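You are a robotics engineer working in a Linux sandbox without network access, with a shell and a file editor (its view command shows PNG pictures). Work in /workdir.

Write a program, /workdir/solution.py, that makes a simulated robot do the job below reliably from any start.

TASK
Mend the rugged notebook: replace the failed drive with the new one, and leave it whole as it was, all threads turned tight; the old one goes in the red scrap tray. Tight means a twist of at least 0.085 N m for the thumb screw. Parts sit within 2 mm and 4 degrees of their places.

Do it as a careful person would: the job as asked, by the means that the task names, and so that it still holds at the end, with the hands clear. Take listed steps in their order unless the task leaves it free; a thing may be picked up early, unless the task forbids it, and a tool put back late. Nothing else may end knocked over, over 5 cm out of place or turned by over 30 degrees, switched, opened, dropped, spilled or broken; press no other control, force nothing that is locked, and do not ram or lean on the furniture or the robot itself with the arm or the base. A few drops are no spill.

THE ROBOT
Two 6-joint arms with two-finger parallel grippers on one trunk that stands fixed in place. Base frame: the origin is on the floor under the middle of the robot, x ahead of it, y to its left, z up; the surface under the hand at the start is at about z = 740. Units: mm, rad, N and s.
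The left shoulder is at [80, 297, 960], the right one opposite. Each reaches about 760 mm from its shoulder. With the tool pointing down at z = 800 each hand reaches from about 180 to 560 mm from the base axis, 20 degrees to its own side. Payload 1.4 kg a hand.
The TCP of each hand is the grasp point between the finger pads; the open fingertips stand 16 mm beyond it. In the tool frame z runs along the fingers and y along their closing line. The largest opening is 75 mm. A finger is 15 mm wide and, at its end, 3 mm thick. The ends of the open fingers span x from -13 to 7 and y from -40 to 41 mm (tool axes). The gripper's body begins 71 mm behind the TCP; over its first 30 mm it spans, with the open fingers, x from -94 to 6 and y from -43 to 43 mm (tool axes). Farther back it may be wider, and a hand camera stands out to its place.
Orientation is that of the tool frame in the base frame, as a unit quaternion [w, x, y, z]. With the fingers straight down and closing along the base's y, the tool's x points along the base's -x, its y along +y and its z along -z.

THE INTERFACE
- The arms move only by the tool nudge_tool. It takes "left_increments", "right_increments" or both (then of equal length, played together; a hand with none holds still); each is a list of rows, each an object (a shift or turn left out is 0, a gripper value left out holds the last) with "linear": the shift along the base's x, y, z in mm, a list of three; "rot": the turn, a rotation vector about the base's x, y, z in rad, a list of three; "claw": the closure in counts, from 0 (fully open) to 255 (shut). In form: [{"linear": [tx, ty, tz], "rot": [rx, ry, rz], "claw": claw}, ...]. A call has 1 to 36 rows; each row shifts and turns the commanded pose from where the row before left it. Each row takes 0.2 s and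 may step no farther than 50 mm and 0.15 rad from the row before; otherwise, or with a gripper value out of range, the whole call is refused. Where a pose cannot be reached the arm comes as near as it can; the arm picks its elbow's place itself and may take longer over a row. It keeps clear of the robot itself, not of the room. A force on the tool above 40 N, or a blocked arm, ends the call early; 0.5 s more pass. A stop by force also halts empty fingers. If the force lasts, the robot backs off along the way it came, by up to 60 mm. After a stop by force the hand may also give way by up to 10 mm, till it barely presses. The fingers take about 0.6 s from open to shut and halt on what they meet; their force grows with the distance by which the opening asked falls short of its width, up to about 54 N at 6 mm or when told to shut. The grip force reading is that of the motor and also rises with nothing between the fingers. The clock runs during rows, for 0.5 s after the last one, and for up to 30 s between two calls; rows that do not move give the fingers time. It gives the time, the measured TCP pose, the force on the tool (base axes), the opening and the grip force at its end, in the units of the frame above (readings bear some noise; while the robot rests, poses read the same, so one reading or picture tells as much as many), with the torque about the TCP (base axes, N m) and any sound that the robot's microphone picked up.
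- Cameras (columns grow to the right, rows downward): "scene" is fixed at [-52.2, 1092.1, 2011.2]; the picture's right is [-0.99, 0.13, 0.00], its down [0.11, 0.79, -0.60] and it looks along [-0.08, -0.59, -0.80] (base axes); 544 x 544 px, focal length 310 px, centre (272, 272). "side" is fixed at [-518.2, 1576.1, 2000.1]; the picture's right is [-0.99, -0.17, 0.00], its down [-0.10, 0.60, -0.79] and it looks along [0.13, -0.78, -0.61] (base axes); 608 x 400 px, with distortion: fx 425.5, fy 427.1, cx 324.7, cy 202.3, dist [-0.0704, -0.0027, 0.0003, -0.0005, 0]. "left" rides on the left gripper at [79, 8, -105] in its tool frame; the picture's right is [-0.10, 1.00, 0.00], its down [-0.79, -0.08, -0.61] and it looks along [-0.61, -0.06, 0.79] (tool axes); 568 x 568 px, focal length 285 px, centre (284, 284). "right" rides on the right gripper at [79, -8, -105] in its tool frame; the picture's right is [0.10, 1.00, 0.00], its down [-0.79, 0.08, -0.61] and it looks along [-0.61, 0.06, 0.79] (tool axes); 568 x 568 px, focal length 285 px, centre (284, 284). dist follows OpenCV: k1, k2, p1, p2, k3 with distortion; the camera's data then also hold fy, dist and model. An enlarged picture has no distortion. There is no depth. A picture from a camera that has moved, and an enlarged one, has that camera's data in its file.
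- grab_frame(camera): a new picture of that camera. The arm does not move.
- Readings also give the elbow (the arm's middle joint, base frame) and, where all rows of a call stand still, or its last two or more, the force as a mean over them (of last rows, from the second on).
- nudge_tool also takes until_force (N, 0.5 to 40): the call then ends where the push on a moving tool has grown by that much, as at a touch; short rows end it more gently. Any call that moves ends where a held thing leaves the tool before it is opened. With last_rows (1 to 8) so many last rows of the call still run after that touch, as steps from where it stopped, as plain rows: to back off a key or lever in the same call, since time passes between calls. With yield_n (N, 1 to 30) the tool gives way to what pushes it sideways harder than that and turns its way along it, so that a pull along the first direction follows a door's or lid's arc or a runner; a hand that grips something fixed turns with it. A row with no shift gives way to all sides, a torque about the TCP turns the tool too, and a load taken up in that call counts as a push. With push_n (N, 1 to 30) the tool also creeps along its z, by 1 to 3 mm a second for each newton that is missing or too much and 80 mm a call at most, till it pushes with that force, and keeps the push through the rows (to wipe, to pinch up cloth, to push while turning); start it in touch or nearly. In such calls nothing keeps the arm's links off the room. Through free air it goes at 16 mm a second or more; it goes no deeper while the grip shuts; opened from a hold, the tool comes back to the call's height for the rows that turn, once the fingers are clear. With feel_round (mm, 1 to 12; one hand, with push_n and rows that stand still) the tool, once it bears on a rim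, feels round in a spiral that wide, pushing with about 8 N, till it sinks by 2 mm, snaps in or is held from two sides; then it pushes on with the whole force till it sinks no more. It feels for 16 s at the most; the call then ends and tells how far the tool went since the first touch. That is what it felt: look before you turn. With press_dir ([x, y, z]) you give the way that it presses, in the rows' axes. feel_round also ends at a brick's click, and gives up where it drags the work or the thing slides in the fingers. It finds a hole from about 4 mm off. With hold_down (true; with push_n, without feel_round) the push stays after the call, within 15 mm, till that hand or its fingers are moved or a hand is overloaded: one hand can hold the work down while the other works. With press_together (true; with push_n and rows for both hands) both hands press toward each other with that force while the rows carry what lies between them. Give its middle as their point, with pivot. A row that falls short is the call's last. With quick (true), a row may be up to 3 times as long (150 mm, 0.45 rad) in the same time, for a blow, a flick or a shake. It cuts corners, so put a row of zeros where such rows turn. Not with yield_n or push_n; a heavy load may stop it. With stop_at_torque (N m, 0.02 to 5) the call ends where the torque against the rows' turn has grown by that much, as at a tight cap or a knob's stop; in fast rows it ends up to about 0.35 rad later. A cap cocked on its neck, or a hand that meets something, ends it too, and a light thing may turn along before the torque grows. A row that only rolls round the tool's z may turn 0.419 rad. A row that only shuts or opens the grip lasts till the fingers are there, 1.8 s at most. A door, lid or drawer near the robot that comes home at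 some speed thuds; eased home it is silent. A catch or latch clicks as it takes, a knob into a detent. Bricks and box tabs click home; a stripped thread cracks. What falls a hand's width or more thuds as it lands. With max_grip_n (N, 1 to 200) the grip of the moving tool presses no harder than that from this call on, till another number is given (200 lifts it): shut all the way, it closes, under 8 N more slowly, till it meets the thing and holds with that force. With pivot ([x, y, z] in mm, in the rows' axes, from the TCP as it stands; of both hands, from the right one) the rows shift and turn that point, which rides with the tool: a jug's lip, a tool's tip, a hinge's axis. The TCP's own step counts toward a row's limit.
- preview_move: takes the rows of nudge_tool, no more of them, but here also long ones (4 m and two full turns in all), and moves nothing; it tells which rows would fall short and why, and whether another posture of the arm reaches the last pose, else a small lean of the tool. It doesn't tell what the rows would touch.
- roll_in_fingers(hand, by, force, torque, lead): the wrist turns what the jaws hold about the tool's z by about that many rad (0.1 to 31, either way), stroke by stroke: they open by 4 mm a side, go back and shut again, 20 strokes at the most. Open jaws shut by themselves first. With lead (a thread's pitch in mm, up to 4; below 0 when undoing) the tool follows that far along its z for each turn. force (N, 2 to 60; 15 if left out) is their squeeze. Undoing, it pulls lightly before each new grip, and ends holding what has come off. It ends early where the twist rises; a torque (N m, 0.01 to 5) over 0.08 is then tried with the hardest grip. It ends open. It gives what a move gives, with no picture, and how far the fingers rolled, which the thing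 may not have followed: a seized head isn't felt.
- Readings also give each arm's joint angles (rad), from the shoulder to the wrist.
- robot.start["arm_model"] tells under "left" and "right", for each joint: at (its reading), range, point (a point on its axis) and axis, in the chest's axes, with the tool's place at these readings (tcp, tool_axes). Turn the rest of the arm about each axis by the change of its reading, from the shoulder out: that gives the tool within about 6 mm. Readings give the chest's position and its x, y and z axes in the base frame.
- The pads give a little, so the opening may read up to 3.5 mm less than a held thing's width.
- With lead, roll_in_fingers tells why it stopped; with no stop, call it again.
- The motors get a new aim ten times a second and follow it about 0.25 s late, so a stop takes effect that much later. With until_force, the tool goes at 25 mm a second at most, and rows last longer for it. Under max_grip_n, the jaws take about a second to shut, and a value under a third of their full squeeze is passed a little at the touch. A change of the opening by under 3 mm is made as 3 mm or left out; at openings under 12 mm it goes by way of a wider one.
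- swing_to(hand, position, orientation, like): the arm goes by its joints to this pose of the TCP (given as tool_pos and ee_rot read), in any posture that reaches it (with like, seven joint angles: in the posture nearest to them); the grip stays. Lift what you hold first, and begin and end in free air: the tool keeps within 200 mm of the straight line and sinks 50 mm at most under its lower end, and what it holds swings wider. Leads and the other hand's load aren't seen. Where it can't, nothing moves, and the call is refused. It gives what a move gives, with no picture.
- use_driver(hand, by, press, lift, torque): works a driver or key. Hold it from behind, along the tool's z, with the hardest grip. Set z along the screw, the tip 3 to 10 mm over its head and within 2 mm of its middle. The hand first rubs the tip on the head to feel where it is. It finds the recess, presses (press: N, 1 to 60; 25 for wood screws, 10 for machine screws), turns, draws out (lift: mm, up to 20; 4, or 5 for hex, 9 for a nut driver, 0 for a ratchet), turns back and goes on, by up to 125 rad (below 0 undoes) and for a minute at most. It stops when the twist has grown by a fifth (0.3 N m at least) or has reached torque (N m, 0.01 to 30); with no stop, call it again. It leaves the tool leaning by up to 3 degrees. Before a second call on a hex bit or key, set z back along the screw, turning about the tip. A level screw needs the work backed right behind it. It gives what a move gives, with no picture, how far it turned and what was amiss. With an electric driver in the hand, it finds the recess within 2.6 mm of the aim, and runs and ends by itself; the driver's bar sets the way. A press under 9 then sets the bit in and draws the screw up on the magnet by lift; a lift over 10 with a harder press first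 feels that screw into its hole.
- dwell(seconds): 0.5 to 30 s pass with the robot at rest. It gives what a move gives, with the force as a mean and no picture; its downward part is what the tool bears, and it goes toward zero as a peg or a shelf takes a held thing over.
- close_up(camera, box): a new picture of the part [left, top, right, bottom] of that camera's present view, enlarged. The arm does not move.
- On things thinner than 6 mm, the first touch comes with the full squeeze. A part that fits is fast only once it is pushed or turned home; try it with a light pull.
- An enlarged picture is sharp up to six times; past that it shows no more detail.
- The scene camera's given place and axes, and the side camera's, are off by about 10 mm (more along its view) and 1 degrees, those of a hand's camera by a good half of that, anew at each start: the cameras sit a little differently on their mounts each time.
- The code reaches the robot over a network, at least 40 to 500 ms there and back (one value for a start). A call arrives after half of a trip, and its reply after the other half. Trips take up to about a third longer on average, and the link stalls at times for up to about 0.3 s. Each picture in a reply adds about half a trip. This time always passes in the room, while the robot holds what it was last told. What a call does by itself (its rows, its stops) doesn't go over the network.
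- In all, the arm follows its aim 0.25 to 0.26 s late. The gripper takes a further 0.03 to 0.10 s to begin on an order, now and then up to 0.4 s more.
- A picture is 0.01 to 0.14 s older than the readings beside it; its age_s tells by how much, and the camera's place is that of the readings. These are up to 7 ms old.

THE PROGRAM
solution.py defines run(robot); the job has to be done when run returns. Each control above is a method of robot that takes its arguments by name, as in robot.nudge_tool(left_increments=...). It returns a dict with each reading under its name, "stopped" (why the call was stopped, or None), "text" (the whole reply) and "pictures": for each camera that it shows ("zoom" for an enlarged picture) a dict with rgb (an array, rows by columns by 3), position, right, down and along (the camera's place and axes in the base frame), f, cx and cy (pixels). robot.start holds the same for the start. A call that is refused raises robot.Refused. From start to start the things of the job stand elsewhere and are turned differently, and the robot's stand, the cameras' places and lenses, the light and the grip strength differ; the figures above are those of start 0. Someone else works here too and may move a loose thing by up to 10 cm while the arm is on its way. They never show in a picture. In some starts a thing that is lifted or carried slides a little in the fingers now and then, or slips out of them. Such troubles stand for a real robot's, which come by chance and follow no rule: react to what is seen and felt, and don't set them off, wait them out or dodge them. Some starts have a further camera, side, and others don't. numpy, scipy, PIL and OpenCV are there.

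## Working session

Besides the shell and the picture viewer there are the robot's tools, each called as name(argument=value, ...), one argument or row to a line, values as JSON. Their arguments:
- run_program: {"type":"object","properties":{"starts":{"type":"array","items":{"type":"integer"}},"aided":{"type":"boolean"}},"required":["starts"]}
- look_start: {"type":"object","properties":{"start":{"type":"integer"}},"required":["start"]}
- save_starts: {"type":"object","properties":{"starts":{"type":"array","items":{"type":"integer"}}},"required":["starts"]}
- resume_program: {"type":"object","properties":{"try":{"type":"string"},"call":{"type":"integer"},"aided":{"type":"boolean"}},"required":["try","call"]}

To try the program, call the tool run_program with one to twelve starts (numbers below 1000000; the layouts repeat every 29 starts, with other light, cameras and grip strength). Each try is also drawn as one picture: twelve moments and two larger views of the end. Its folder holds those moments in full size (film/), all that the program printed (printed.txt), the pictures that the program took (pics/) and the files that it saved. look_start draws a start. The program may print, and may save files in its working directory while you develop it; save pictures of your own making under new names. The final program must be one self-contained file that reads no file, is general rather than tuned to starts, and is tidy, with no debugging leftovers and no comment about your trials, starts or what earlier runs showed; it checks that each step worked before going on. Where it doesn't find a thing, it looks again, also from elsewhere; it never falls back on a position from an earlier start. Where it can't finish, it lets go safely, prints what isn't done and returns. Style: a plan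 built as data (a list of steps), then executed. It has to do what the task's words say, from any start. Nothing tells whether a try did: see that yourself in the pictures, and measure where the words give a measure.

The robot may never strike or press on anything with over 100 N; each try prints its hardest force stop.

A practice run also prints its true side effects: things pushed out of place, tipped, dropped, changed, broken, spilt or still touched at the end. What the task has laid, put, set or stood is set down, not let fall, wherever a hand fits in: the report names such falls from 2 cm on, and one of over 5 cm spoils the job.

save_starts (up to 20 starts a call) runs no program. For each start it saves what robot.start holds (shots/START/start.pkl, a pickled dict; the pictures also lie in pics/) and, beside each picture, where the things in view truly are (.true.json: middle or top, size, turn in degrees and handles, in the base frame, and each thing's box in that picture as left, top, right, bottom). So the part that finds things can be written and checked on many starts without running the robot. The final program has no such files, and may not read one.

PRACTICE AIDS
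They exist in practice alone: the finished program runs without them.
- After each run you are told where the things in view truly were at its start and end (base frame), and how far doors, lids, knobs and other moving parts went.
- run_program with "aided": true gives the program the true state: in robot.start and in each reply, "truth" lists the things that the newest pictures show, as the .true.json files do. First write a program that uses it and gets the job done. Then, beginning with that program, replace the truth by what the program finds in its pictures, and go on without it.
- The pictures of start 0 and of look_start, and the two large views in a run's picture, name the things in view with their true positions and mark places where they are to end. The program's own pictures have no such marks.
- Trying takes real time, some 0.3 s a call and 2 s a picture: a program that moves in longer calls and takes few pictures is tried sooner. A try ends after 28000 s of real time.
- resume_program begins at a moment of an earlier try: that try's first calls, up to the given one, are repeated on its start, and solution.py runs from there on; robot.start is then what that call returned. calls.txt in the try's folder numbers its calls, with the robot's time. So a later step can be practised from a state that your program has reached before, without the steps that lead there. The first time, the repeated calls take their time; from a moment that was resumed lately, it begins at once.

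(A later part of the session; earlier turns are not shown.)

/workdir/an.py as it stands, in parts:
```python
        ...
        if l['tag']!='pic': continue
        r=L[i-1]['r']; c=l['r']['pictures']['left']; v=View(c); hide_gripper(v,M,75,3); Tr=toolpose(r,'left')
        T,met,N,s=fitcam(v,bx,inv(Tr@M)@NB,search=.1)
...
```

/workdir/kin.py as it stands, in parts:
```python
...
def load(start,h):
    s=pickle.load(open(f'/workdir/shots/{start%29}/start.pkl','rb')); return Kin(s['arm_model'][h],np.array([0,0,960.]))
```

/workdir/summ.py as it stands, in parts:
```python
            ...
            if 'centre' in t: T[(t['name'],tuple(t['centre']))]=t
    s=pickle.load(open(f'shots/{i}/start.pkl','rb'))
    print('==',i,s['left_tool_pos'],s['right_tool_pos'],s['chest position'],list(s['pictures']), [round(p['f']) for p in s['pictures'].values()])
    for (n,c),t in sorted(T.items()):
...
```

View /workdir/start0/pics/000_scene.png

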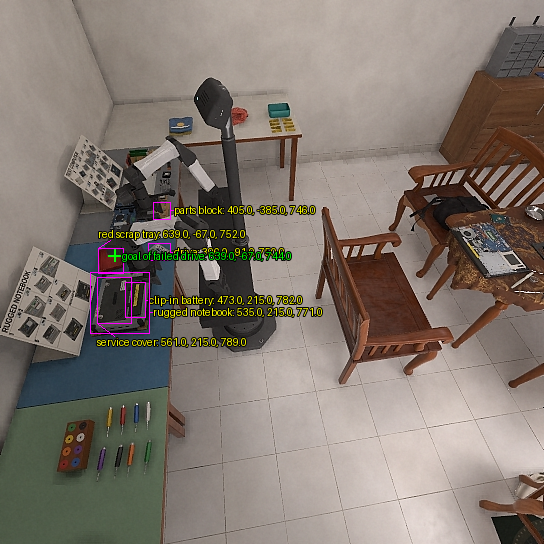

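View /workdir/start0/pics/000_left.png

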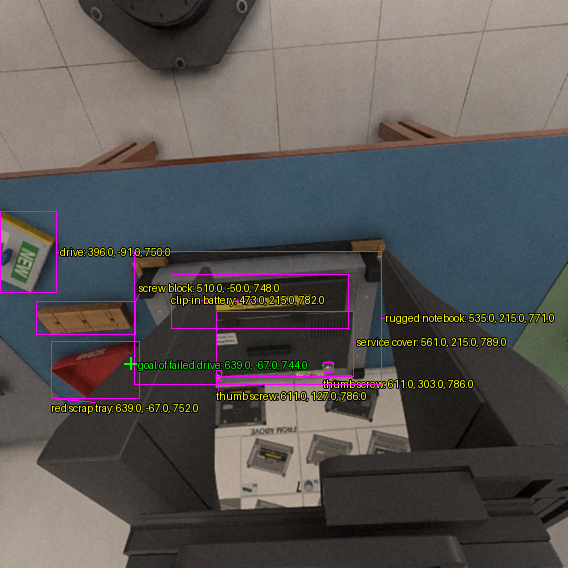

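```bash
cd /workdir && cat mont.py; ls runs/006_start1/pics | head -70 | tr '\n' ' '; ls runs/004_start1/pics | tr '\n' ' '; ls runs/003_start1/pics | tr '\n' ' '; python3 -c "
import json;print(json.load(open('shots/1/pics/000_left.true.json')))" 2>/dev/null | head -c 2500; ls shots/1 shots/1/pics
```

```text
import sys
from PIL import Image, ImageDraw
# mont.py out cols rot size files...
out,cols,rot,size=sys.argv[1],int(sys.argv[2]),int(sys.argv[3]),int(sys.argv[4]); fs=sys.argv[5:]
rows=(len(fs)+cols-1)//cols
M=Image.new('RGB',(cols*size,rows*size))
for i,f in enumerate(fs):
    im=Image.open(f).convert('RGB').rotate(rot); k=size/max(im.size); im=im.resize((int(im.size[0]*k),int(im.size[1]*k)),Image.LANCZOS)
    ImageDraw.Draw(im).text((3,3),f.split('/')[-1],fill=(255,0,255))
    M.paste(im,((i%cols)*size,(i//cols)*size))
M.save(out)
000_left.json 000_left.png 000_right.json 000_right.png 000_scene.json 000_scene.png 000_side.json 000_side.png 005_right.json 005_right.png 006_zoom.json 006_zoom.png 007_zoom.json 007_zoom.png 009_right.json 009_right.png 010_zoom.json 010_zoom.png 013_zoom.json 013_zoom.png 017_left.json 017_left.png 018_zoom.json 018_zoom.png 019_zoom.json 019_zoom.png 020_zoom.json 020_zoom.png 022_left.json 022_left.png 023_zoom.json 023_zoom.png 024_zoom.json 024_zoom.png 025_zoom.json 025_zoom.png 028_left.json 028_left.png 029_zoom.json 029_zoom.png 030_zoom.json 030_zoom.png 031_zoom.json 031_zoom.png 033_left.json 033_left.png 034_zoom.json 034_zoom.png 035_zoom.json 035_zoom.png 036_zoom.json 036_zoom.png 039_left.json 039_left.png 040_zoom.json 040_zoom.png 041_zoom.json 041_zoom.png 042_zoom.json 042_zoom.png 044_left.json 044_left.png 045_zoom.json 045_zoom.png 046_zoom.json 046_zoom.png 047_zoom.json 047_zoom.png 050_left.json 050_left.png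 000_left.json 000_left.png 000_right.json 000_right.png 000_scene.json 000_scene.png 000_side.json 000_side.png 002_left.json 002_left.png 003_zoom.json 003_zoom.png 004_zoom.json 004_zoom.png 005_zoom.json 005_zoom.png 006_zoom.json 006_zoom.png 009_left.json 009_left.png 010_zoom.json 010_zoom.png 011_zoom.json 011_zoom.png 012_zoom.json 012_zoom.png 014_left.json 014_left.png 015_zoom.json 015_zoom.png 016_zoom.json 016_zoom.png 018_left.json 018_left.png 019_zoom.json 019_zoom.png 020_zoom.json 020_zoom.png 022_zoom.json 022_zoom.png 024_left.json 024_left.png 025_zoom.json 025_zoom.png 026_zoom.json 026_zoom.png 027_zoom.json 027_zoom.png 030_left.json 030_left.png 031_zoom.json 031_zoom.png 032_zoom.json 032_zoom.png 033_zoom.json 033_zoom.png 035_right.json 035_right.png 036_zoom.json 036_zoom.png 037_zoom.json 037_zoom.png 000_left.json 000_left.png 000_right.json 000_right.png 000_scene.json 000_scene.png 000_side.json 000_side.png 002_left.json 002_left.png 003_zoom.json 003_zoom.png 005_left.json 005_left.png 006_zoom.json 006_zoom.png 007_zoom.json 007_zoom.png 008_zoom.json 008_zoom.png 009_zoom.json 009_zoom.png 012_left.json 012_left.png 014_left.json 014_left.png 015_zoom.json 015_zoom.png 016_zoom.json 016_zoom.png {'time_s': 0.0, 'things': [{'name': 'service cover', 'centre': [461.0, 165.0, 789.0], 'size': [236.0, 122.0, 13.0], 'yaw': -90.0, 'tilt': 0, 'foot_top_z': [783.0, 796.0], 'box': [211, 225, 401, 316]}, {'name': 'drive', 'centre': [290.0, -130.0, 750.0], 'size': [100.0, 70.0, 20.0], 'yaw': -110.0, 'tilt': 0, 'foot_top_z': [740.0, 760.0], 'box': [0, 122, 98, 203]}, {'name': 'clip-in battery', 'centre': [373.0, 165.0, 782.0], 'size': [210.0, 72.0, 28.0], 'yaw': -90.0, 'tilt': 0, 'foot_top_z': [768.0, 796.0], 'box': [206, 173, 399, 249]}, {'name':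 'thumb screw', 'centre': [511.0, 253.0, 786.0], 'size': [14.0, 14.0, 17.0], 'yaw': -90.0, 'tilt': 0, 'foot_top_z': [778.0, 795.0], 'box': [365, 294, 375, 305]}, {'name': 'thumb screw', 'centre': [511.0, 77.0, 786.0], 'size': [14.0, 14.0, 17.0], 'yaw': -90.0, 'tilt': 0, 'foot_top_z': [778.0, 795.0], 'box': [245, 305, 255, 316]}, {'name': 'red scrap tray', 'top': [548.0, -148.0, 744.0], 'size': [140.0, 100.0], 'yaw': -107.0}, {'name': 'rugged notebook', 'centre': [435.0, 165.0, 771.0], 'size': [294.0, 218.0, 50.0], 'yaw': -90.0, 'tilt': 0, 'foot_top_z': [746.0, 796.0], 'box': [167, 152, 441, 331]}, {'name': 'screw block', 'centre': [410.0, -100.0, 748.0], 'size': [120.0, 40.0, 16.0], 'yaw': -90.0, 'tilt': 0, 'foot_top_z': [740.0, 756.0], 'box': [65, 230, 164, 269]}, {'name': 'steel thumb nut', 'centre': [281.0, -365.0, 757.0], 'size': [16.0, 16.0, 10.0], 'yaw': 90.0, 'tilt': 0, 'foot_top_z': [752.0, 762.0]}, {'name': 'cooler clip', 'centre': [329.0, -365.0, 762.0], 'size': [13.0, 13.0, 34.0], 'yaw': -90.0, 'tilt': 0, 'foot_top_z': [745.0, 779.0]}, {'name': 'red scrap tray', 'centre': [548.0, -148.0, 752.0], 'size': [150.0, 110.0, 25.0], 'yaw': -107.0, 'tilt': 0, 'foot_top_z': [740.0, 765.0], 'box': [67, 290, 165, 349]}, {'name': 'notebook leaflet', 'centre': [678.0, 206.0, 873.0], 'size': [420.0, 193.0, 265.0], 'yaw': -90.0, 'tilt': 0, 'foot_top_z': [740.0, 1005.0], 'box': [215, 312, 529, 527]}, {'name': 'cooler clip', 'centre': [329.0, -410.0, 762.0], 'size': [13.0, 13.0, 34.0], 'yaw': -90.0, 'tilt': 0, 'foot_top_z': [745.0, 779.0]}]}
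shots/1:
pics
start.pkl

shots/1/pics:
000_left.json
000_left.png
000_left.true.json
000_right.json
000_right.png
000_right.true.json
000_scene.json
000_scene.png
000_scene.true.json
000_side.json
000_side.png
000_side.true.json
```

```bash
cd /workdir && python3 mont.py /tmp/a.png 3 180 500 runs/006_start1/pics/{017_left,022_left,028_left,033_left,039_left,044_left}.png; python3 mont.py /tmp/b.png 3 180 500 runs/004_start1/pics/{003,004,005,006,010,011}_zoom.png
```

```text
(no output)
```

View /tmp/a.png

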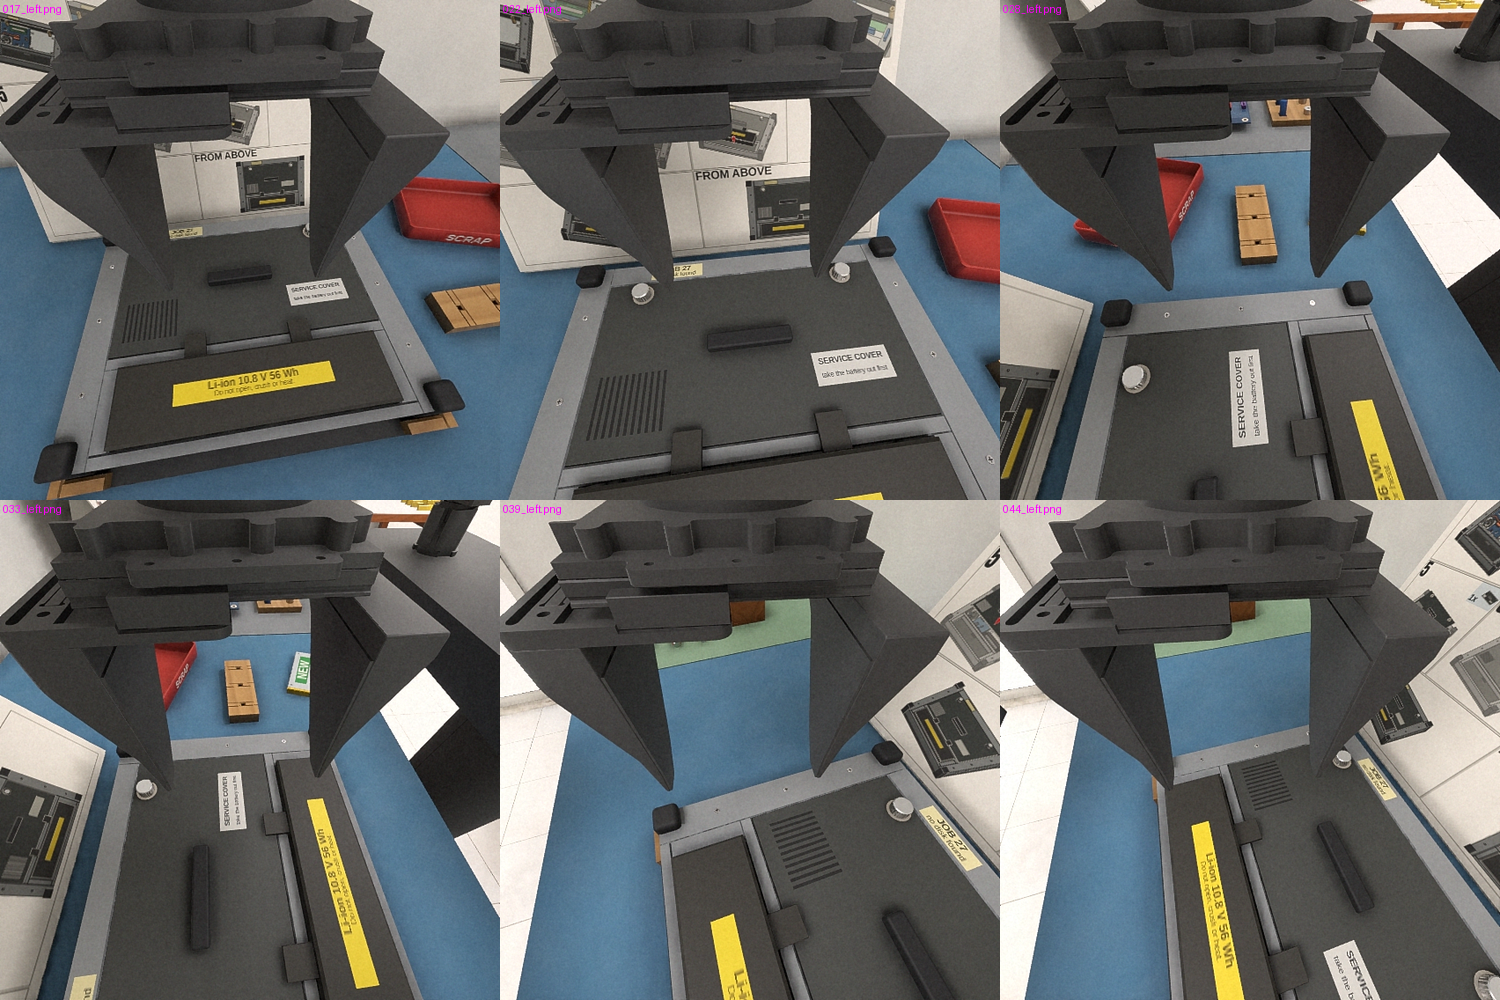

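View /tmp/b.png

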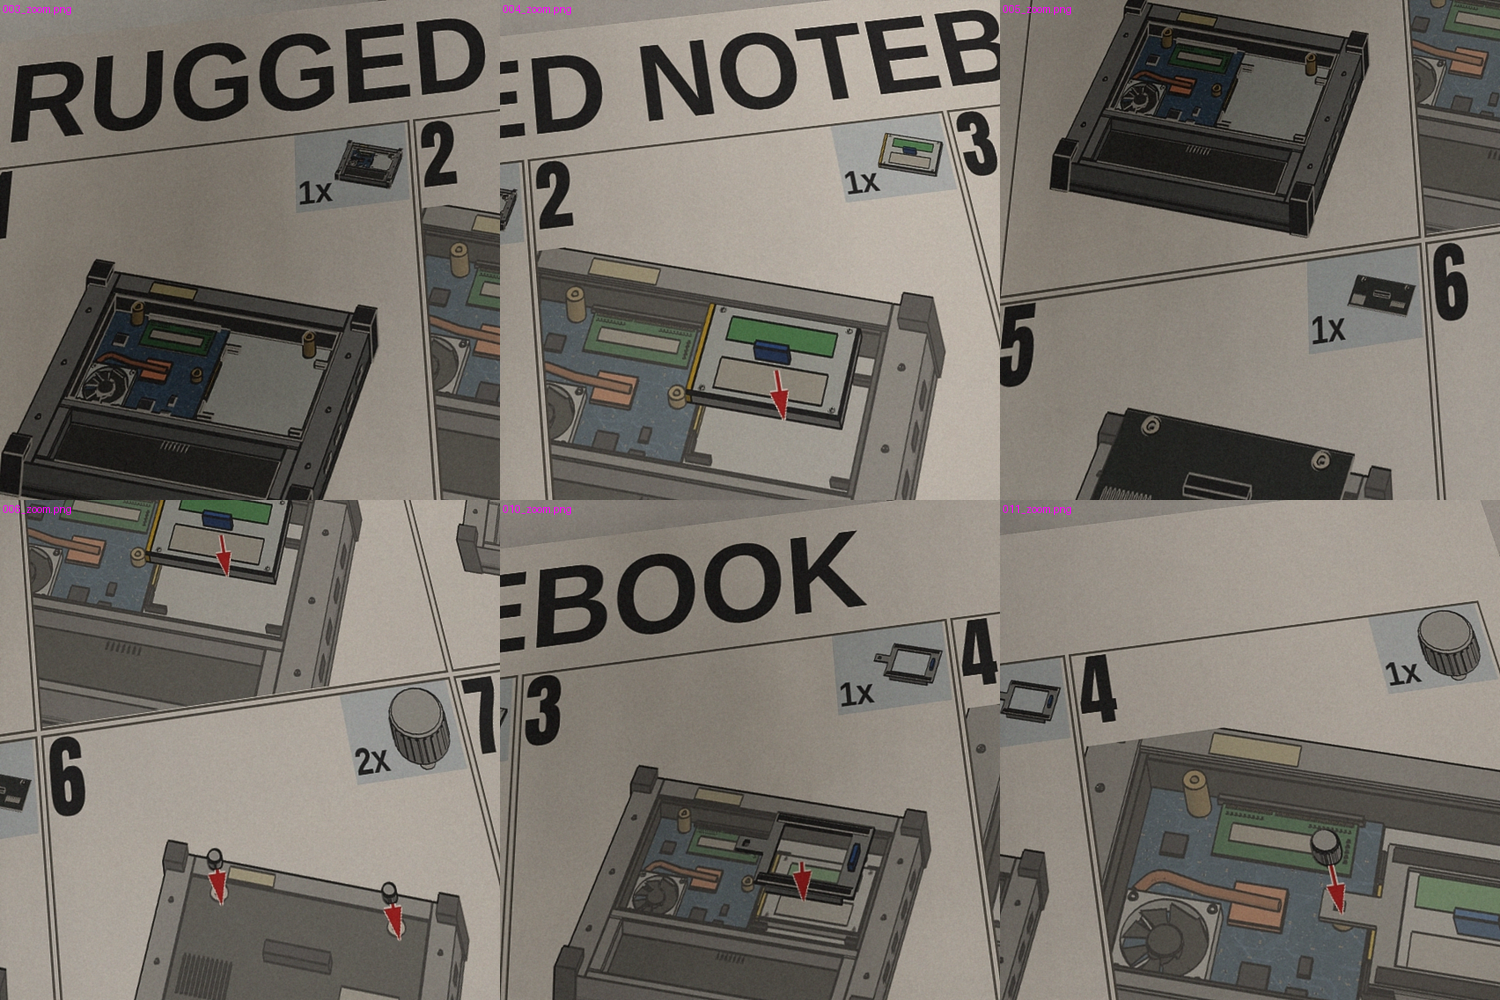

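```bash
cd /workdir && python3 - <<'E'
import pickle,numpy as np
L=pickle.load(open('runs/009_start1/log.pkl','rb'))
r=L[2]['r']
for k,v in r.items():
    if k!='truth': print(k,repr(v)[:200])
p=L[3]['r']; print({k:(v if k!='rgb' else v.shape) for k,v in p['pictures']['left'].items()})
s=pickle.load(open('shots/1/start.pkl','rb')); print(s.keys()); print(s['arm_model']['left'])
for i in range(0,29,4):
    s=pickle.load(open(f'shots/{i}/start.pkl','rb')); print(s['chest position'],s['chest axes'], s['pictures']['left']['f'],s['pictures']['right']['f'], s['pictures']['left']['rgb'].shape, s['left_tool_pos'],s['right_tool_pos'])
E
cat runs/009_start1/calls.txt | head -8; ls runs/009_start1
```

```text
stopped None
time_s 6.2
left_tool_pos [411.6, 238.3, 865.0]
left_ee_rot [0.259, 0.104, 0.96, -0.027]
left_contact_force [2.5, -0.9, -0.9]
left_mean force [2.8, -1.33, 0.08]
left_torque [0.01, 0.01, 0.04]
left_opening 75.0
left_grasp_force 0.0
left_joint angles [0.168, 0.136, 0.0, 2.201, 0.278, 1.548, -0.042]
left_elbow [115.1, 291.1, 1222.0]
right_tool_pos [252.7, -251.5, 1000.1]
right_ee_rot [0.001, -0.001, 1.0, -0.001]
right_contact_force [1.4, 0.1, 1.4]
right_mean force [0.95, 0.31, 1.33]
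right_torque [0.01, 0.0, -0.01]
right_opening 75.0
right_grasp_force 0.1
right_joint angles [0.204, -0.115, 0.0, 1.855, 1.401, 1.573, 0.202]
right_elbow [49.9, -302.0, 1222.1]
left joints allow a turn about the tool's z of [2.094, -2.094]
chest position [0.1, -0.1, 959.9]
chest axes [[1.0, 0.0, 0.0], [0.0, 1.0, 0.0], [0.0, 0.0, 1.0]]
pictures {}
{'position': array([293.9, 272.2, 916.3]), 'right': array([0.2976, 0.9533, 0.051 ]), 'down': array([ 0.3463, -0.1576,  0.9248]), 'along': array([ 0.8896, -0.2576, -0.3771]), 'f': 285.3, 'cx': 284.0, 'cy': 284.0, 'age_s': 0.055, 'rgb': (568, 568, 3)}
dict_keys(['stopped', 'text', 'time_s', 'left_tool_pos', 'left_ee_rot', 'left_contact_force', 'left_torque', 'left_opening', 'left_grasp_force', 'left_joint angles', 'left_elbow', 'right_tool_pos', 'right_ee_rot', 'right_contact_force', 'right_torque', 'right_opening', 'right_grasp_force', 'right_joint angles', 'right_elbow', 'chest position', 'chest axes', 'pictures', 'arm_model'])
{'at': [0.48904, 0.19216, 0.00017, 1.5242, 1.42192, 1.56312, 0.48834], 'range': [[-2.58309, 3.01942], [-1.53589, 2.05949], [0.0, 0.0], [0.03491, 3.05433], [-1.53589, 1.53589], [0.03491, 3.10669], [-2.05949, 2.05949]], 'point': [[60.0, 300.0, -40.9], [77.6, 290.6, 0.0], [77.6, 290.6, 0.0], [122.2, 266.9, 259.1], [343.8, 148.9, 282.9], [378.9, 130.3, 209.1], [344.0, 148.5, 173.6]], 'axis': [[0.0, 0.0, -1.0], [0.4698, 0.8828, 0.0], [0.0, 0.0, 0.0], [0.4698, 0.8828, 0.0], [0.4698, 0.8828, 0.0], [0.8828, -0.4698, 0.0033], [0.0008, 0.0084, 1.0]], 'slides': [False, False, False, False, False, False, False], 'tcp': [299.9, 147.5, 42.7], 'tool_axes': [[-1.0, 0.0007, 0.0008], [0.0007, 1.0, -0.0084], [-0.0008, -0.0084, -1.0]]}
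[0.0, -0.0, 960.1] [[1.0, 0.0, 0.0], [0.0, 1.0, 0.0], [0.0, 0.0, 1.0]] 285.3 285.3 (568, 568, 3) [304.6, 252.6, 971.2] [317.0, -100.3, 971.9]
[0.0, -0.0, 960.1] [[1.0, 0.0004, 0.0], [-0.0004, 1.0, 0.0], [0.0, 0.0, 1.0]] 285.3 285.3 (568, 568, 3) [224.3, 495.5, 1013.6] [269.5, -34.3, 972.0]
[0.2, 0.0, 960.0] [[1.0, 0.0004, 0.0], [-0.0004, 1.0, 0.0], [0.0, 0.0, 1.0]] 285.3 285.3 (568, 568, 3) [246.2, 483.4, 1012.5] [269.2, -67.8, 1004.7]
[-0.0, 0.0, 960.0] [[1.0, 0.0, 0.0], [0.0, 1.0, 0.0], [0.0, 0.0, 1.0]] 285.3 285.3 (568, 568, 3) [263.9, 461.0, 971.4] [296.5, -155.4, 971.4]
[0.0, 0.1, 960.0] [[1.0, 0.0, 0.0], [0.0, 1.0, 0.0], [0.0, 0.0, 1.0]] 285.3 285.3 (568, 568, 3) [261.8, 467.3, 970.4] [313.3, -119.4, 972.7]
[-0.1, 0.0, 959.9] [[1.0, 0.0, 0.0], [0.0, 1.0, 0.0], [0.0, 0.0, 1.0]] 285.3 285.3 (568, 568, 3) [263.0, 461.9, 1026.7] [304.8, -135.2, 972.2]
[0.2, 0.1, 960.1] [[1.0, 0.0, 0.0], [0.0, 1.0, 0.0], [0.0, 0.0, 1.0]] 285.3 285.3 (568, 568, 3) [301.7, 146.2, 972.1] [305.1, -133.6, 972.0]
[0.1, -0.2, 960.0] [[1.0, 0.0, 0.0], [0.0, 1.0, 0.0], [0.0, 0.0, 1.0]] 285.3 285.3 (568, 568, 3) [261.1, 463.0, 990.5] [297.4, -155.4, 971.6]
1 2.3 s nudge_tool
2 3.9 s nudge_tool
3 6.2 s nudge_tool
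4 6.3 s grab_frame
5 7.8 s nudge_tool
6 7.8 s grab_frame
7 9.3 s nudge_tool
8 9.4 s grab_frame
calls.txt
film
film.png
log.pkl
pics
printed.txt
solution.py
```

```bash
cd /workdir && mkdir -p old && cp -r src old/src1 && cp dev.py ba.py m1.py old/ && cat > src/geom.py <<'E'
# ---------------------------------------------------------------- poses (4 x 4 matrices; mm and rad)

def pose(position=(0, 0, 0), turn=(0, 0, 0)):
    T = np.eye(4)
    T[:3, :3] = cv2.Rodrigues(np.array(turn, float))[0]
    T[:3, 3] = position
    return T


def placed(x, y, z, yaw=0.0):
    return pose((x, y, z), (0, 0, yaw))


def yaw_of(T):
    return np.arctan2(T[1, 0] - T[0, 1], T[0, 0] + T[1, 1])


def apply(T, points):
    return np.asarray(points, float) @ T[:3, :3].T + T[:3, 3]


def gap(A, B):
    """The shift and the turn, in the base's axes, that lead from pose B to pose A."""
    return np.r_[A[:3, 3] - B[:3, 3], Rotation.from_matrix(A[:3, :3] @ B[:3, :3].T).as_rotvec()]


def moved(T, step):
    """Pose T shifted, and turned about its own origin, in the base's axes."""
    step = np.r_[step, np.zeros(6 - len(step))]
    return pose(T[:3, 3] + step[:3], step[3:]) @ pose(-T[:3, 3]) @ T


def raised(T, height):
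    return moved(T, (0, 0, height))


def stepped(T, step):
    """Pose T shifted and turned in its own axes."""
    return T @ pose(step[:3], step[3:])


def pointing(position, yaw, tilt):
    """A tool pose: fingers down, then tilted about their closing line away from the camera, then turned by yaw."""
    return placed(*position, yaw) @ pose(turn=(0, np.pi - tilt, 0))


def eased(count):
    """Shares of a way, one for each row, that begin and end gently."""
    t = np.arange(1, count + 1) / count
    return t * t * (3 - 2 * t)
E
cat > src/hand.py <<'E'
# ---------------------------------------------------------------- an arm with soft joints, and where its tool truly is

JOINTS = [0, 1, 3, 4, 5, 6]
STIFFNESS = np.array([80e3, 80e3, 80e3, 10e3, 10e3, 10e3])      # N mm a rad
FRICTION = np.array([6, 17, 16, 10, 8, 9]) * 1e-3               # rad by which a joint trails its aim
BACKLASH = np.array([2.9, 0.4, 0.4, 0.4, 1.0, 1.0]) * 1e-3      # rad by which a link trails its motor
JERKY = np.array([False, True, True, False, False, False])      # joints that can't make fine steps
ERROR_SPREAD = np.r_[8, 8, 6, np.full(6, 0.02), np.full(3, 3.0), 0.03, 0.03, 0.05]
ERROR_DRIFT = np.r_[np.full(3, 0.3), np.full(6, 0.001), np.full(3, 0.3), np.full(3, 0.002)]
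OPEN = 75.0


class Trouble(Exception):
    """A step can't be done."""


class Hand:
    """One arm. Its poses are the true ones, which an error model, fed by the pictures, gets from the readings."""

    def __init__(self, robot, name):
        start, model = robot.start, robot.start["arm_model"][name]
        chest = np.array(start["chest position"])
        self.robot, self.name, self.side = robot, name, 1 if name == "left" else -1
        self.zero, self.limits = np.array(model["at"])[JOINTS], np.array(model["range"])[JOINTS]
        self.limits = np.clip(self.limits + [0.03, -0.03], [[-9], [-9], [0.4], [-9], [-9], [-9]], 9)
        self.points, axes = np.array(model["point"])[JOINTS] + chest, np.array(model["axis"])[JOINTS]
        self.axes = axes / norm(axes, axis=1, keepdims=True)
        self.home = pose(model["tcp"] + chest, Rotation.from_matrix(np.array(model["tool_axes"]).T).as_rotvec())
        self.error, self.doubt = np.zeros(15), np.diag(ERROR_SPREAD ** 2)
        self.lag, self.lag_doubt = np.array([0 * FRICTION, FRICTION]), np.array([FRICTION, 0.3 * FRICTION]) ** 2
        self.way, self.play, self.adrift = np.zeros(6), np.zeros(6), False
        self.motors = np.array(start[name + "_joint angles"])[JOINTS]
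        self.read(start)
        self.aim = self.read_pose
        self.mount = inv(self.read_pose) @ camera_pose(start["pictures"][name])

    # -- kinematics

    def nominal(self, q):
        """The tool's pose at these joint angles by the arm's model, and how it changes with them."""
        T, axes, points = np.eye(4), np.empty((6, 3)), np.empty((6, 3))
        for k, angle in enumerate(q - self.zero):
            axes[k], points[k] = T[:3, :3] @ self.axes[k], apply(T, self.points[k])
            joint = pose(turn=self.axes[k] * angle)
            joint[:3, 3] = self.points[k] - joint[:3, :3] @ self.points[k]
            T = T @ joint
        T = T @ self.home
        return T, np.r_[np.cross(axes, T[:3, 3] - points).T, axes.T]

    def true(self, q):
        T, J = self.nominal(q + self.error[3:9])
        return stepped(pose(self.error[:3]) @ T, self.error[9:]), J

    @property
    def links(self):
        return self.motors + self.play

    @property
    def pose(self):
        return self.true(self.links)[0]

    def solve(self, T, q=None):
        """The joint angles that come nearest to pose T, and by how much (mm) they miss it."""
        if q is None:
            bearing = np.arctan2(*(T[1::-1, 3] - self.points[0, 1::-1]))
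            roll = (np.arctan2(-T[0, 1], T[1, 1]) - bearing + np.pi) % (2 * np.pi) - np.pi
            q = np.array([-bearing, 0.6, 1.5, 0.6, np.pi / 2, roll])
        weights = np.array([1, 1, 1, 200, 200, 200])
        for _ in range(40):
            now, J = self.true(q)
            miss, J = gap(T, now) * weights, J * weights[:, None]
            step = np.linalg.solve(J.T @ J + 25 * np.eye(6), J.T @ miss)
            before, q = q, np.clip(q + step * min(1, 0.3 / (np.abs(step).max() + 1e-12)), *self.limits.T)
            if np.abs(q - before).max() < 3e-5:
                break
        return q, norm(miss)

    # -- what the pictures tell about the error

    def sway(self):
        """How the tool's pose, in its own axes, follows the error, and how unsure that pose is."""
        T, J = self.true(self.links)
        H = np.hstack([np.kron(np.eye(2), T[:3, :3].T) @ np.hstack([np.eye(6, 3), J]), np.eye(6)])
        return H, H @ self.doubt @ H.T

    def learn(self, step, doubt):
        H, before = self.sway()
        gain = self.doubt @ H.T @ inv(before)
        self.error = self.error + gain @ step
        self.doubt = self.doubt - gain @ (before - doubt) @ gain.T

    # -- moving

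    def read(self, reply):
        w, x, y, z = reply[self.name + "_ee_rot"]
        self.read_pose = pose(reply[self.name + "_tool_pos"], Rotation.from_quat([x, y, z, w]).as_rotvec())
        q = np.array(reply[self.name + "_joint angles"])[JOINTS]
        T, J = self.nominal(q)
        q = q + J[:3].T @ np.linalg.solve(J[:3] @ J[:3].T + 2e4 * np.eye(3), gap(self.read_pose, T)[:3])
        travel = q - self.motors
        self.motors, self.play = q, np.clip(self.play - travel, -BACKLASH, BACKLASH)
        self.doubt = self.doubt + np.diag(ERROR_DRIFT ** 2) * min(0.05 + 2 * np.abs(travel).max(), 1)
        self.lag_doubt += (np.array([[0.3], [0.15]]) * FRICTION) ** 2 * min(0.1 + 3 * np.abs(travel).max(), 1)
        self.opening = reply[self.name + "_opening"]
        self.force = np.array(reply.get(self.name + "_mean force", reply[self.name + "_contact_force"]))
        self.torque = np.array(reply[self.name + "_torque"])

    def drive(self, path, loads=None, opening=None, still=0, **options):
        """Plays joint angles, one set a row, led by what friction and the wanted loads on the work will take."""
        rows, aims, last, driven = [], [], self.links, np.zeros(6, bool)
        for k, q in enumerate(path):
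            moving = np.abs(q - last) > 4e-4
            self.way, last, driven = np.where(moving, np.sign(q - last), self.way), np.where(moving, q, last), driven | moving
            motors = q + self.way * BACKLASH
            lead = self.lag[0] + self.way * self.lag[1]
            if loads is not None:
                lead = lead + self.nominal(q)[1].T @ loads[k] / STIFFNESS
            before = aims[-1] if aims else self.aim
            step = gap(self.nominal(motors + lead)[0], before)
            count = int(max(norm(step[:3]) / 48, norm(step[3:]) / 0.145)) + 1
            rows += [{"linear": list(step[:3] / count), "rot": list(step[3:] / count)}] * count
            aims += [moved(before, step * (n + 1) / count) for n in range(count)]
        rows += [{"linear": [0, 0, 0]}] * still
        aims += [aims[-1] if aims else self.aim] * still
        if opening is not None:
            rows = [{**row, "claw": int(np.clip(255 * (1 - opening / OPEN), 0, 255))} for row in rows]
        for first in range(0, len(rows), 36):
            reply = self.robot.nudge_tool(**{self.name + "_increments": rows[first:first + 36]}, **options)
            self.read(reply)
            self.aim = aims[first:first + 36][-1]
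            if reply["stopped"]:
                self.aim, self.adrift = self.nominal(self.motors + self.lag[0])[0], True
                return reply["stopped"]
        if loads is None and driven.any():
            self.adapt(motors - self.motors, driven)
        return None

    def adapt(self, shortfall, driven):
        """Learns from a move through free air by how much each joint trails its aim."""
        if self.adrift:
            self.aim, self.adrift = self.nominal(self.motors + self.lag[0] + self.way * self.lag[1])[0], False
            self.lag_doubt[0] += FRICTION ** 2
            return
        gain = driven * self.lag_doubt / (self.lag_doubt.sum(0) + (0.08 * FRICTION) ** 2)
        self.lag = self.lag + gain * shortfall * [np.ones(6), self.way]
        self.lag[1] = np.clip(self.lag[1], 0.3 * FRICTION, 2 * FRICTION)
        self.lag_doubt = self.lag_doubt * (1 - gain)

    def track(self, poses):
        path = [self.links]
        for T in poses:
            path.append(self.solve(T, path[-1])[0])
        return path[1:]

    def line(self, T, speed, start=None):
        """Joint angles along the straight way to pose T, at about this speed (mm a second)."""
        start = self.pose if start is None else start
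        step = gap(T, start)
        count = int(np.ceil(max(norm(step[:3]), 250 * norm(step[3:])) / (0.2 * speed))) + 1
        return self.track(moved(start, step * share) for share in eased(count))

    def travel(self, T, speed=120, opening=None):
        """Goes through free air to pose T: straight with the TCP, and turning the way that the wrist can."""
        start, begin, (end, _) = self.pose, self.links, self.solve(T)
        step, path = gap(T, start), []
        count = int(np.ceil(max(norm(step[:3]), 200 * np.abs(end - begin).max()) / (0.2 * speed))) + 2
        for share in eased(count):
            q = begin + share * (end - begin)
            between = self.true(q)[0]
            between[:3, 3] = start[:3, 3] + share * step[:3]
            path.append(self.solve(between, q)[0])
        return self.drive(path, opening=opening, still=2)

    def settle(self, T, within=0.5, span=30.0, point=(0, 0, 0), tries=5):
        """Corrects in free air till a point of the tool, and a level thing of this span round it, are at pose T."""
        weights = np.array([1, 1, 0.25, 0.25 * span + 10, 0.25 * span + 10, span])
        for attempt in range(tries + 1):
            now, J = self.true(self.links)
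            miss = gap(T @ pose(point), now @ pose(point)) * weights
            if norm(miss) < within or attempt == tries:
                return norm(miss)
            J[:3] += np.cross(J[3:].T, now[:3, :3] @ point).T
            J = J * weights[:, None]
            cost = np.diag(np.where(JERKY, 1e9, 100))
            step = np.linalg.solve(J.T @ J + cost, J.T @ miss)
            if norm(miss - J @ step) > 0.8 * within:
                step = np.linalg.solve(J.T @ J + 100 * np.eye(6), J.T @ miss)
            self.drive([self.links + step * share for share in (0.5, 1)], still=1)

    def jaws(self, opening, **options):
        self.drive([], opening=opening, still=2, **options)


def camera_pose(picture):
    axes = np.array([picture["right"], picture["down"], picture["along"]]).T
    return pose(picture["position"], Rotation.from_matrix(axes).as_rotvec())
E
cat > src/vision.py <<'E'
# ---------------------------------------------------------------- seeing: models of boxes fitted to a picture's edges

SIDE_SHADE = 0.6    # how light a side is beside a top
EDGE_RISE = 0.09    # the least relative rise that counts as an edge
PIXEL_DOUBT = 2.0


class View:
    """A picture of a hand camera: its lens, its pixels, and what the gripper hides."""

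    def __init__(self, picture):
        self.f, self.centre = picture["f"], np.array([picture["cx"], picture["cy"]]) - 0.5
        self.rgb = cv2.GaussianBlur(np.asarray(picture["rgb"], np.float32), (0, 0), 0.7)
        self.size = np.array(self.rgb.shape[1::-1])
        self.hidden = np.zeros(self.rgb.shape[:2], np.uint8)

    def pixels(self, points):
        return points[..., :2] / np.maximum(points[..., 2:], 1) * self.f + self.centre

    def rays(self, pixels):
        return np.concatenate([(pixels - self.centre) / self.f, np.ones_like(pixels[..., :1])], -1)

    def hide(self, points, margin=4):
        hull = cv2.convexHull(np.clip(self.pixels(points), -5000, 5000).astype(np.int32))
        cv2.fillConvexPoly(self.hidden, hull, 1)
        cv2.polylines(self.hidden, [hull], True, 1, 2 * margin)

    def shows(self, pixels, margin=4):
        inside = ((pixels > margin) & (pixels < self.size - 1 - margin)).all(-1)
        at = np.clip(pixels, 0, self.size - 1).astype(int)
        return inside & (self.hidden[at[..., 1], at[..., 0]] == 0)

    def colours(self, pixels):
        at = [pixels[..., 1], pixels[..., 0]]
        return np.stack([map_coordinates(self.rgb[..., k], at, order=1, mode="nearest") for k in range(3)], -1)


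def cast(rays, scene):
    """Depth and colour of what each ray from the camera meets first. scene: pairs of boxes and their pose."""
    depth, colour = np.full(len(rays), 1e5), np.full((len(rays), 3), np.nan)
    for boxes, T in scene:
        origin, way = -T[:3, 3] @ T[:3, :3], 1 / (T[:3, :3].T @ rays.T + 1e-9)
        for box in boxes:
            a, b = (box[0:6:2] - origin)[:, None] * way, (box[1:6:2] - origin)[:, None] * way
            enter = np.minimum(a, b)
            near = enter.max(0)
            hit = np.flatnonzero((near < np.maximum(a, b).min(0)) & (near > 0) & (near < depth))
            depth[hit] = near[hit]
            colour[hit] = box[6:9] * np.where(enter[2, hit] == near[hit], 1, SIDE_SHADE)[:, None]
    return depth, colour


def box_edges(boxes, spacing):
    """Points along the edges of the boxes that have sharp ones, each with its edge's direction and its box."""
    rows = [np.empty((0, 7))]
    for number, box in enumerate(boxes):
        span = box[:6].reshape(3, 2)
        for axis in range(3 * int(box[9])):
            low, high = span[axis]
            one, two = (axis + 1) % 3, (axis + 2) % 3
            count = max(int((high - low) / spacing), 2)
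            for u, v in product(span[one], span[two]):
                line = np.zeros((count, 7))
                line[:, axis], line[:, one], line[:, two] = np.linspace(low, high, 2 * count + 1)[1::2], u, v
                line[:, 3 + axis], line[:, 6] = 1, number
                if high - low >= 3 and (span[2, 1] - span[2, 0] > 0.6 or line[0, 2] == span[2, 1]):
                    rows.append(line)
    rows = np.concatenate(rows)
    return rows[:, :3], rows[:, 3:6], rows[:, 6].astype(int)


class Edges:
    """The edge points of a thing that a picture should show, with the change of colour across each."""

    def __init__(self, view, boxes, T, scene, spacing=3.0):
        self.view = view
        self.points, self.ways, self.owners = box_edges(boxes, spacing)
        at = apply(T, self.points)
        self.keep((at[:, 2] > 20) & view.shows(view.pixels(at)))
        at, pixels, across = self.project(T)
        offsets = np.array([-2.0, -0.1, 0.1, 2.0])[:, None, None]
        depth, colour = cast(view.rays(pixels + offsets * across).reshape(-1, 3), scene)
        depth, colour = depth.reshape(4, -1), np.log(colour.reshape(4, -1, 3))
        near, far = colour[2] - colour[1], colour[3] - colour[0]
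        contrast = norm(near, axis=1)
        keep = (np.abs(depth[1:3].min(0) - at[:, 2]) < 0.7) & (contrast > 0.4) & (norm(far - near, axis=1) < 0.6 * contrast)
        self.change = near[keep] / contrast[keep, None]
        self.keep(keep)

    def keep(self, which):
        self.points, self.ways, self.owners = self.points[which], self.ways[which], self.owners[which]

    def project(self, T):
        """The points in the camera's frame, their pixels, and the directions across their edges."""
        at = apply(T, self.points)
        pixels = self.view.pixels(at)
        along = self.view.pixels(at + self.ways @ T[:3, :3].T * 0.1) - pixels
        return at, pixels, along[:, ::-1] * [1, -1] / (norm(along, axis=1, keepdims=True) + 1e-9)

    def misses(self, T, reach):
        """How many pixels each point lies off the picture's edge (nan: none), and how a shift would change that."""
        at, pixels, across = self.project(T)
        steps = np.arange(-reach - 1.5, reach + 1.51, 0.5)
        spots, along = pixels[:, None] + steps[:, None] * across[:, None], across[:, None, ::-1] * [1, -1]
        profile = sum(self.view.colours(spots + k * along) for k in (-1.5, 0, 1.5)) / 3
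        rise = ((profile[:, 3:] - profile[:, :-3]) / (profile.mean(1, keepdims=True) + 12) * self.change[:, None]).sum(2)
        steps = (steps[3:] - 0.75)[1:-1]
        before, peak, after = rise[:, :-2], rise[:, 1:-1], rise[:, 2:]
        merit = np.where((peak >= before) & (peak > after) & (peak > EDGE_RISE),
                         np.minimum(peak, 0.5) * np.exp(-0.5 * (steps / reach) ** 2), 0)
        best = np.arange(len(pixels)), merit.argmax(1)
        fraction = 0.25 * (before[best] - after[best]) / np.minimum(before[best] + after[best] - 2 * peak[best], -1e-9)
        miss = np.where((merit[best] > 0) & self.view.shows(pixels, 2), steps[best[1]] + fraction, np.nan)
        pull = np.c_[across, -(across * at[:, :2]).sum(1) / at[:, 2]] * self.view.f / at[:, 2:]
        return miss, at, pull

    def scores(self, poses):
        """How well the edges meet those of the picture, for each of many poses."""
        smooth = np.log(cv2.GaussianBlur(self.view.rgb, (0, 0), 1.3) + 12)
        slope = np.stack([cv2.Sobel(smooth, cv2.CV_32F, 1, 0), cv2.Sobel(smooth, cv2.CV_32F, 0, 1)], -1) / 8
        slope /= np.sqrt((slope ** 2).sum((2, 3), keepdims=True)) + 0.045
        slope[self.view.hidden > 0], slope[[0, -1]], slope[:, [0, -1]] = 0, 0, 0
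        some = slice(None, None, max(len(self.points) // 250, 1))
        wanted = self.change[some, :, None] * self.project(poses[0])[2][some, None, :]
        points = np.einsum("kij,nj->kni", poses[:, :3, :3], self.points[some]) + poses[:, None, :3, 3]
        at = np.clip(np.round(self.view.pixels(points)), 0, self.view.size - 1).astype(int)
        return (np.maximum((slope[at[..., 1], at[..., 0]] * wanted).sum((2, 3)), 0) ** 2).mean(1)


def leverage(at, pull, T):
    """How the pixels follow a step of the frame T (given in the camera's), in that frame's own axes."""
    pull = pull @ T[:3, :3]
    return np.hstack([pull, np.cross((at - T[:3, 3]) @ T[:3, :3], pull)])


class Fit:
    """Steps of the tool (the first) and of some things, each in its own axes, that bring their edges onto a picture's.

    things: triples of boxes, pose in the tool's frame, and whether it rides with the tool. doubts: one for each step.
    """

    def __init__(self, view, mount, things, doubts):
        self.view, self.tool, self.things = view, inv(mount), things
        self.prior = block_diag(*map(inv, doubts))
        self.steps = np.zeros((len(doubts), 6))

    def poses(self):
        back = inv(stepped(np.eye(4), self.steps[0]))
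        return [self.tool @ stepped(T if rides else back @ T, step) for (_, T, rides), step in zip(self.things, self.steps[1:])]

    def outline(self):
        scene = [(thing[0], T) for thing, T in zip(self.things, self.poses())]
        self.edges = [Edges(self.view, boxes, T, scene) for boxes, T in scene]

    def refine(self, reaches):
        for reach in reaches:
            misses, slopes = [], []
            for k, (edges, T) in enumerate(zip(self.edges, self.poses())):
                miss, at, pull = edges.misses(T, reach)
                slope = np.zeros((len(miss), len(self.steps), 6))
                slope[:, k + 1] = leverage(at, pull, T)
                slope[:, 0] = 0 if self.things[k][2] else -leverage(at, pull, self.tool)
                misses.append(miss)
                slopes.append(slope.reshape(len(miss), self.steps.size))
            found = np.isfinite(np.concatenate(misses))
            miss, slope, step = np.concatenate(misses)[found], np.concatenate(slopes)[found], np.zeros(self.steps.size)
            for width in (reach, reach / 2, reach / 4):
                weight = 1 / (1 + ((miss - slope @ step) / max(width, 0.5)) ** 2) ** 2 / PIXEL_DOUBT ** 2
                knowledge = slope.T * weight @ slope + self.prior
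                step = np.linalg.solve(knowledge, slope.T * weight @ miss - self.prior @ self.steps.ravel())
            self.steps = self.steps + step.reshape(-1, 6)
        self.doubts = [inv(knowledge)[k:k + 6, k:k + 6] for k in range(0, self.steps.size, 6)]
        self.met = np.array([(np.abs(miss - slope @ step) < 1).sum() for miss, slope in zip(misses, slopes)])
        self.counts = np.array([len(miss) for miss in misses])
E
```

```text
(no output)
```

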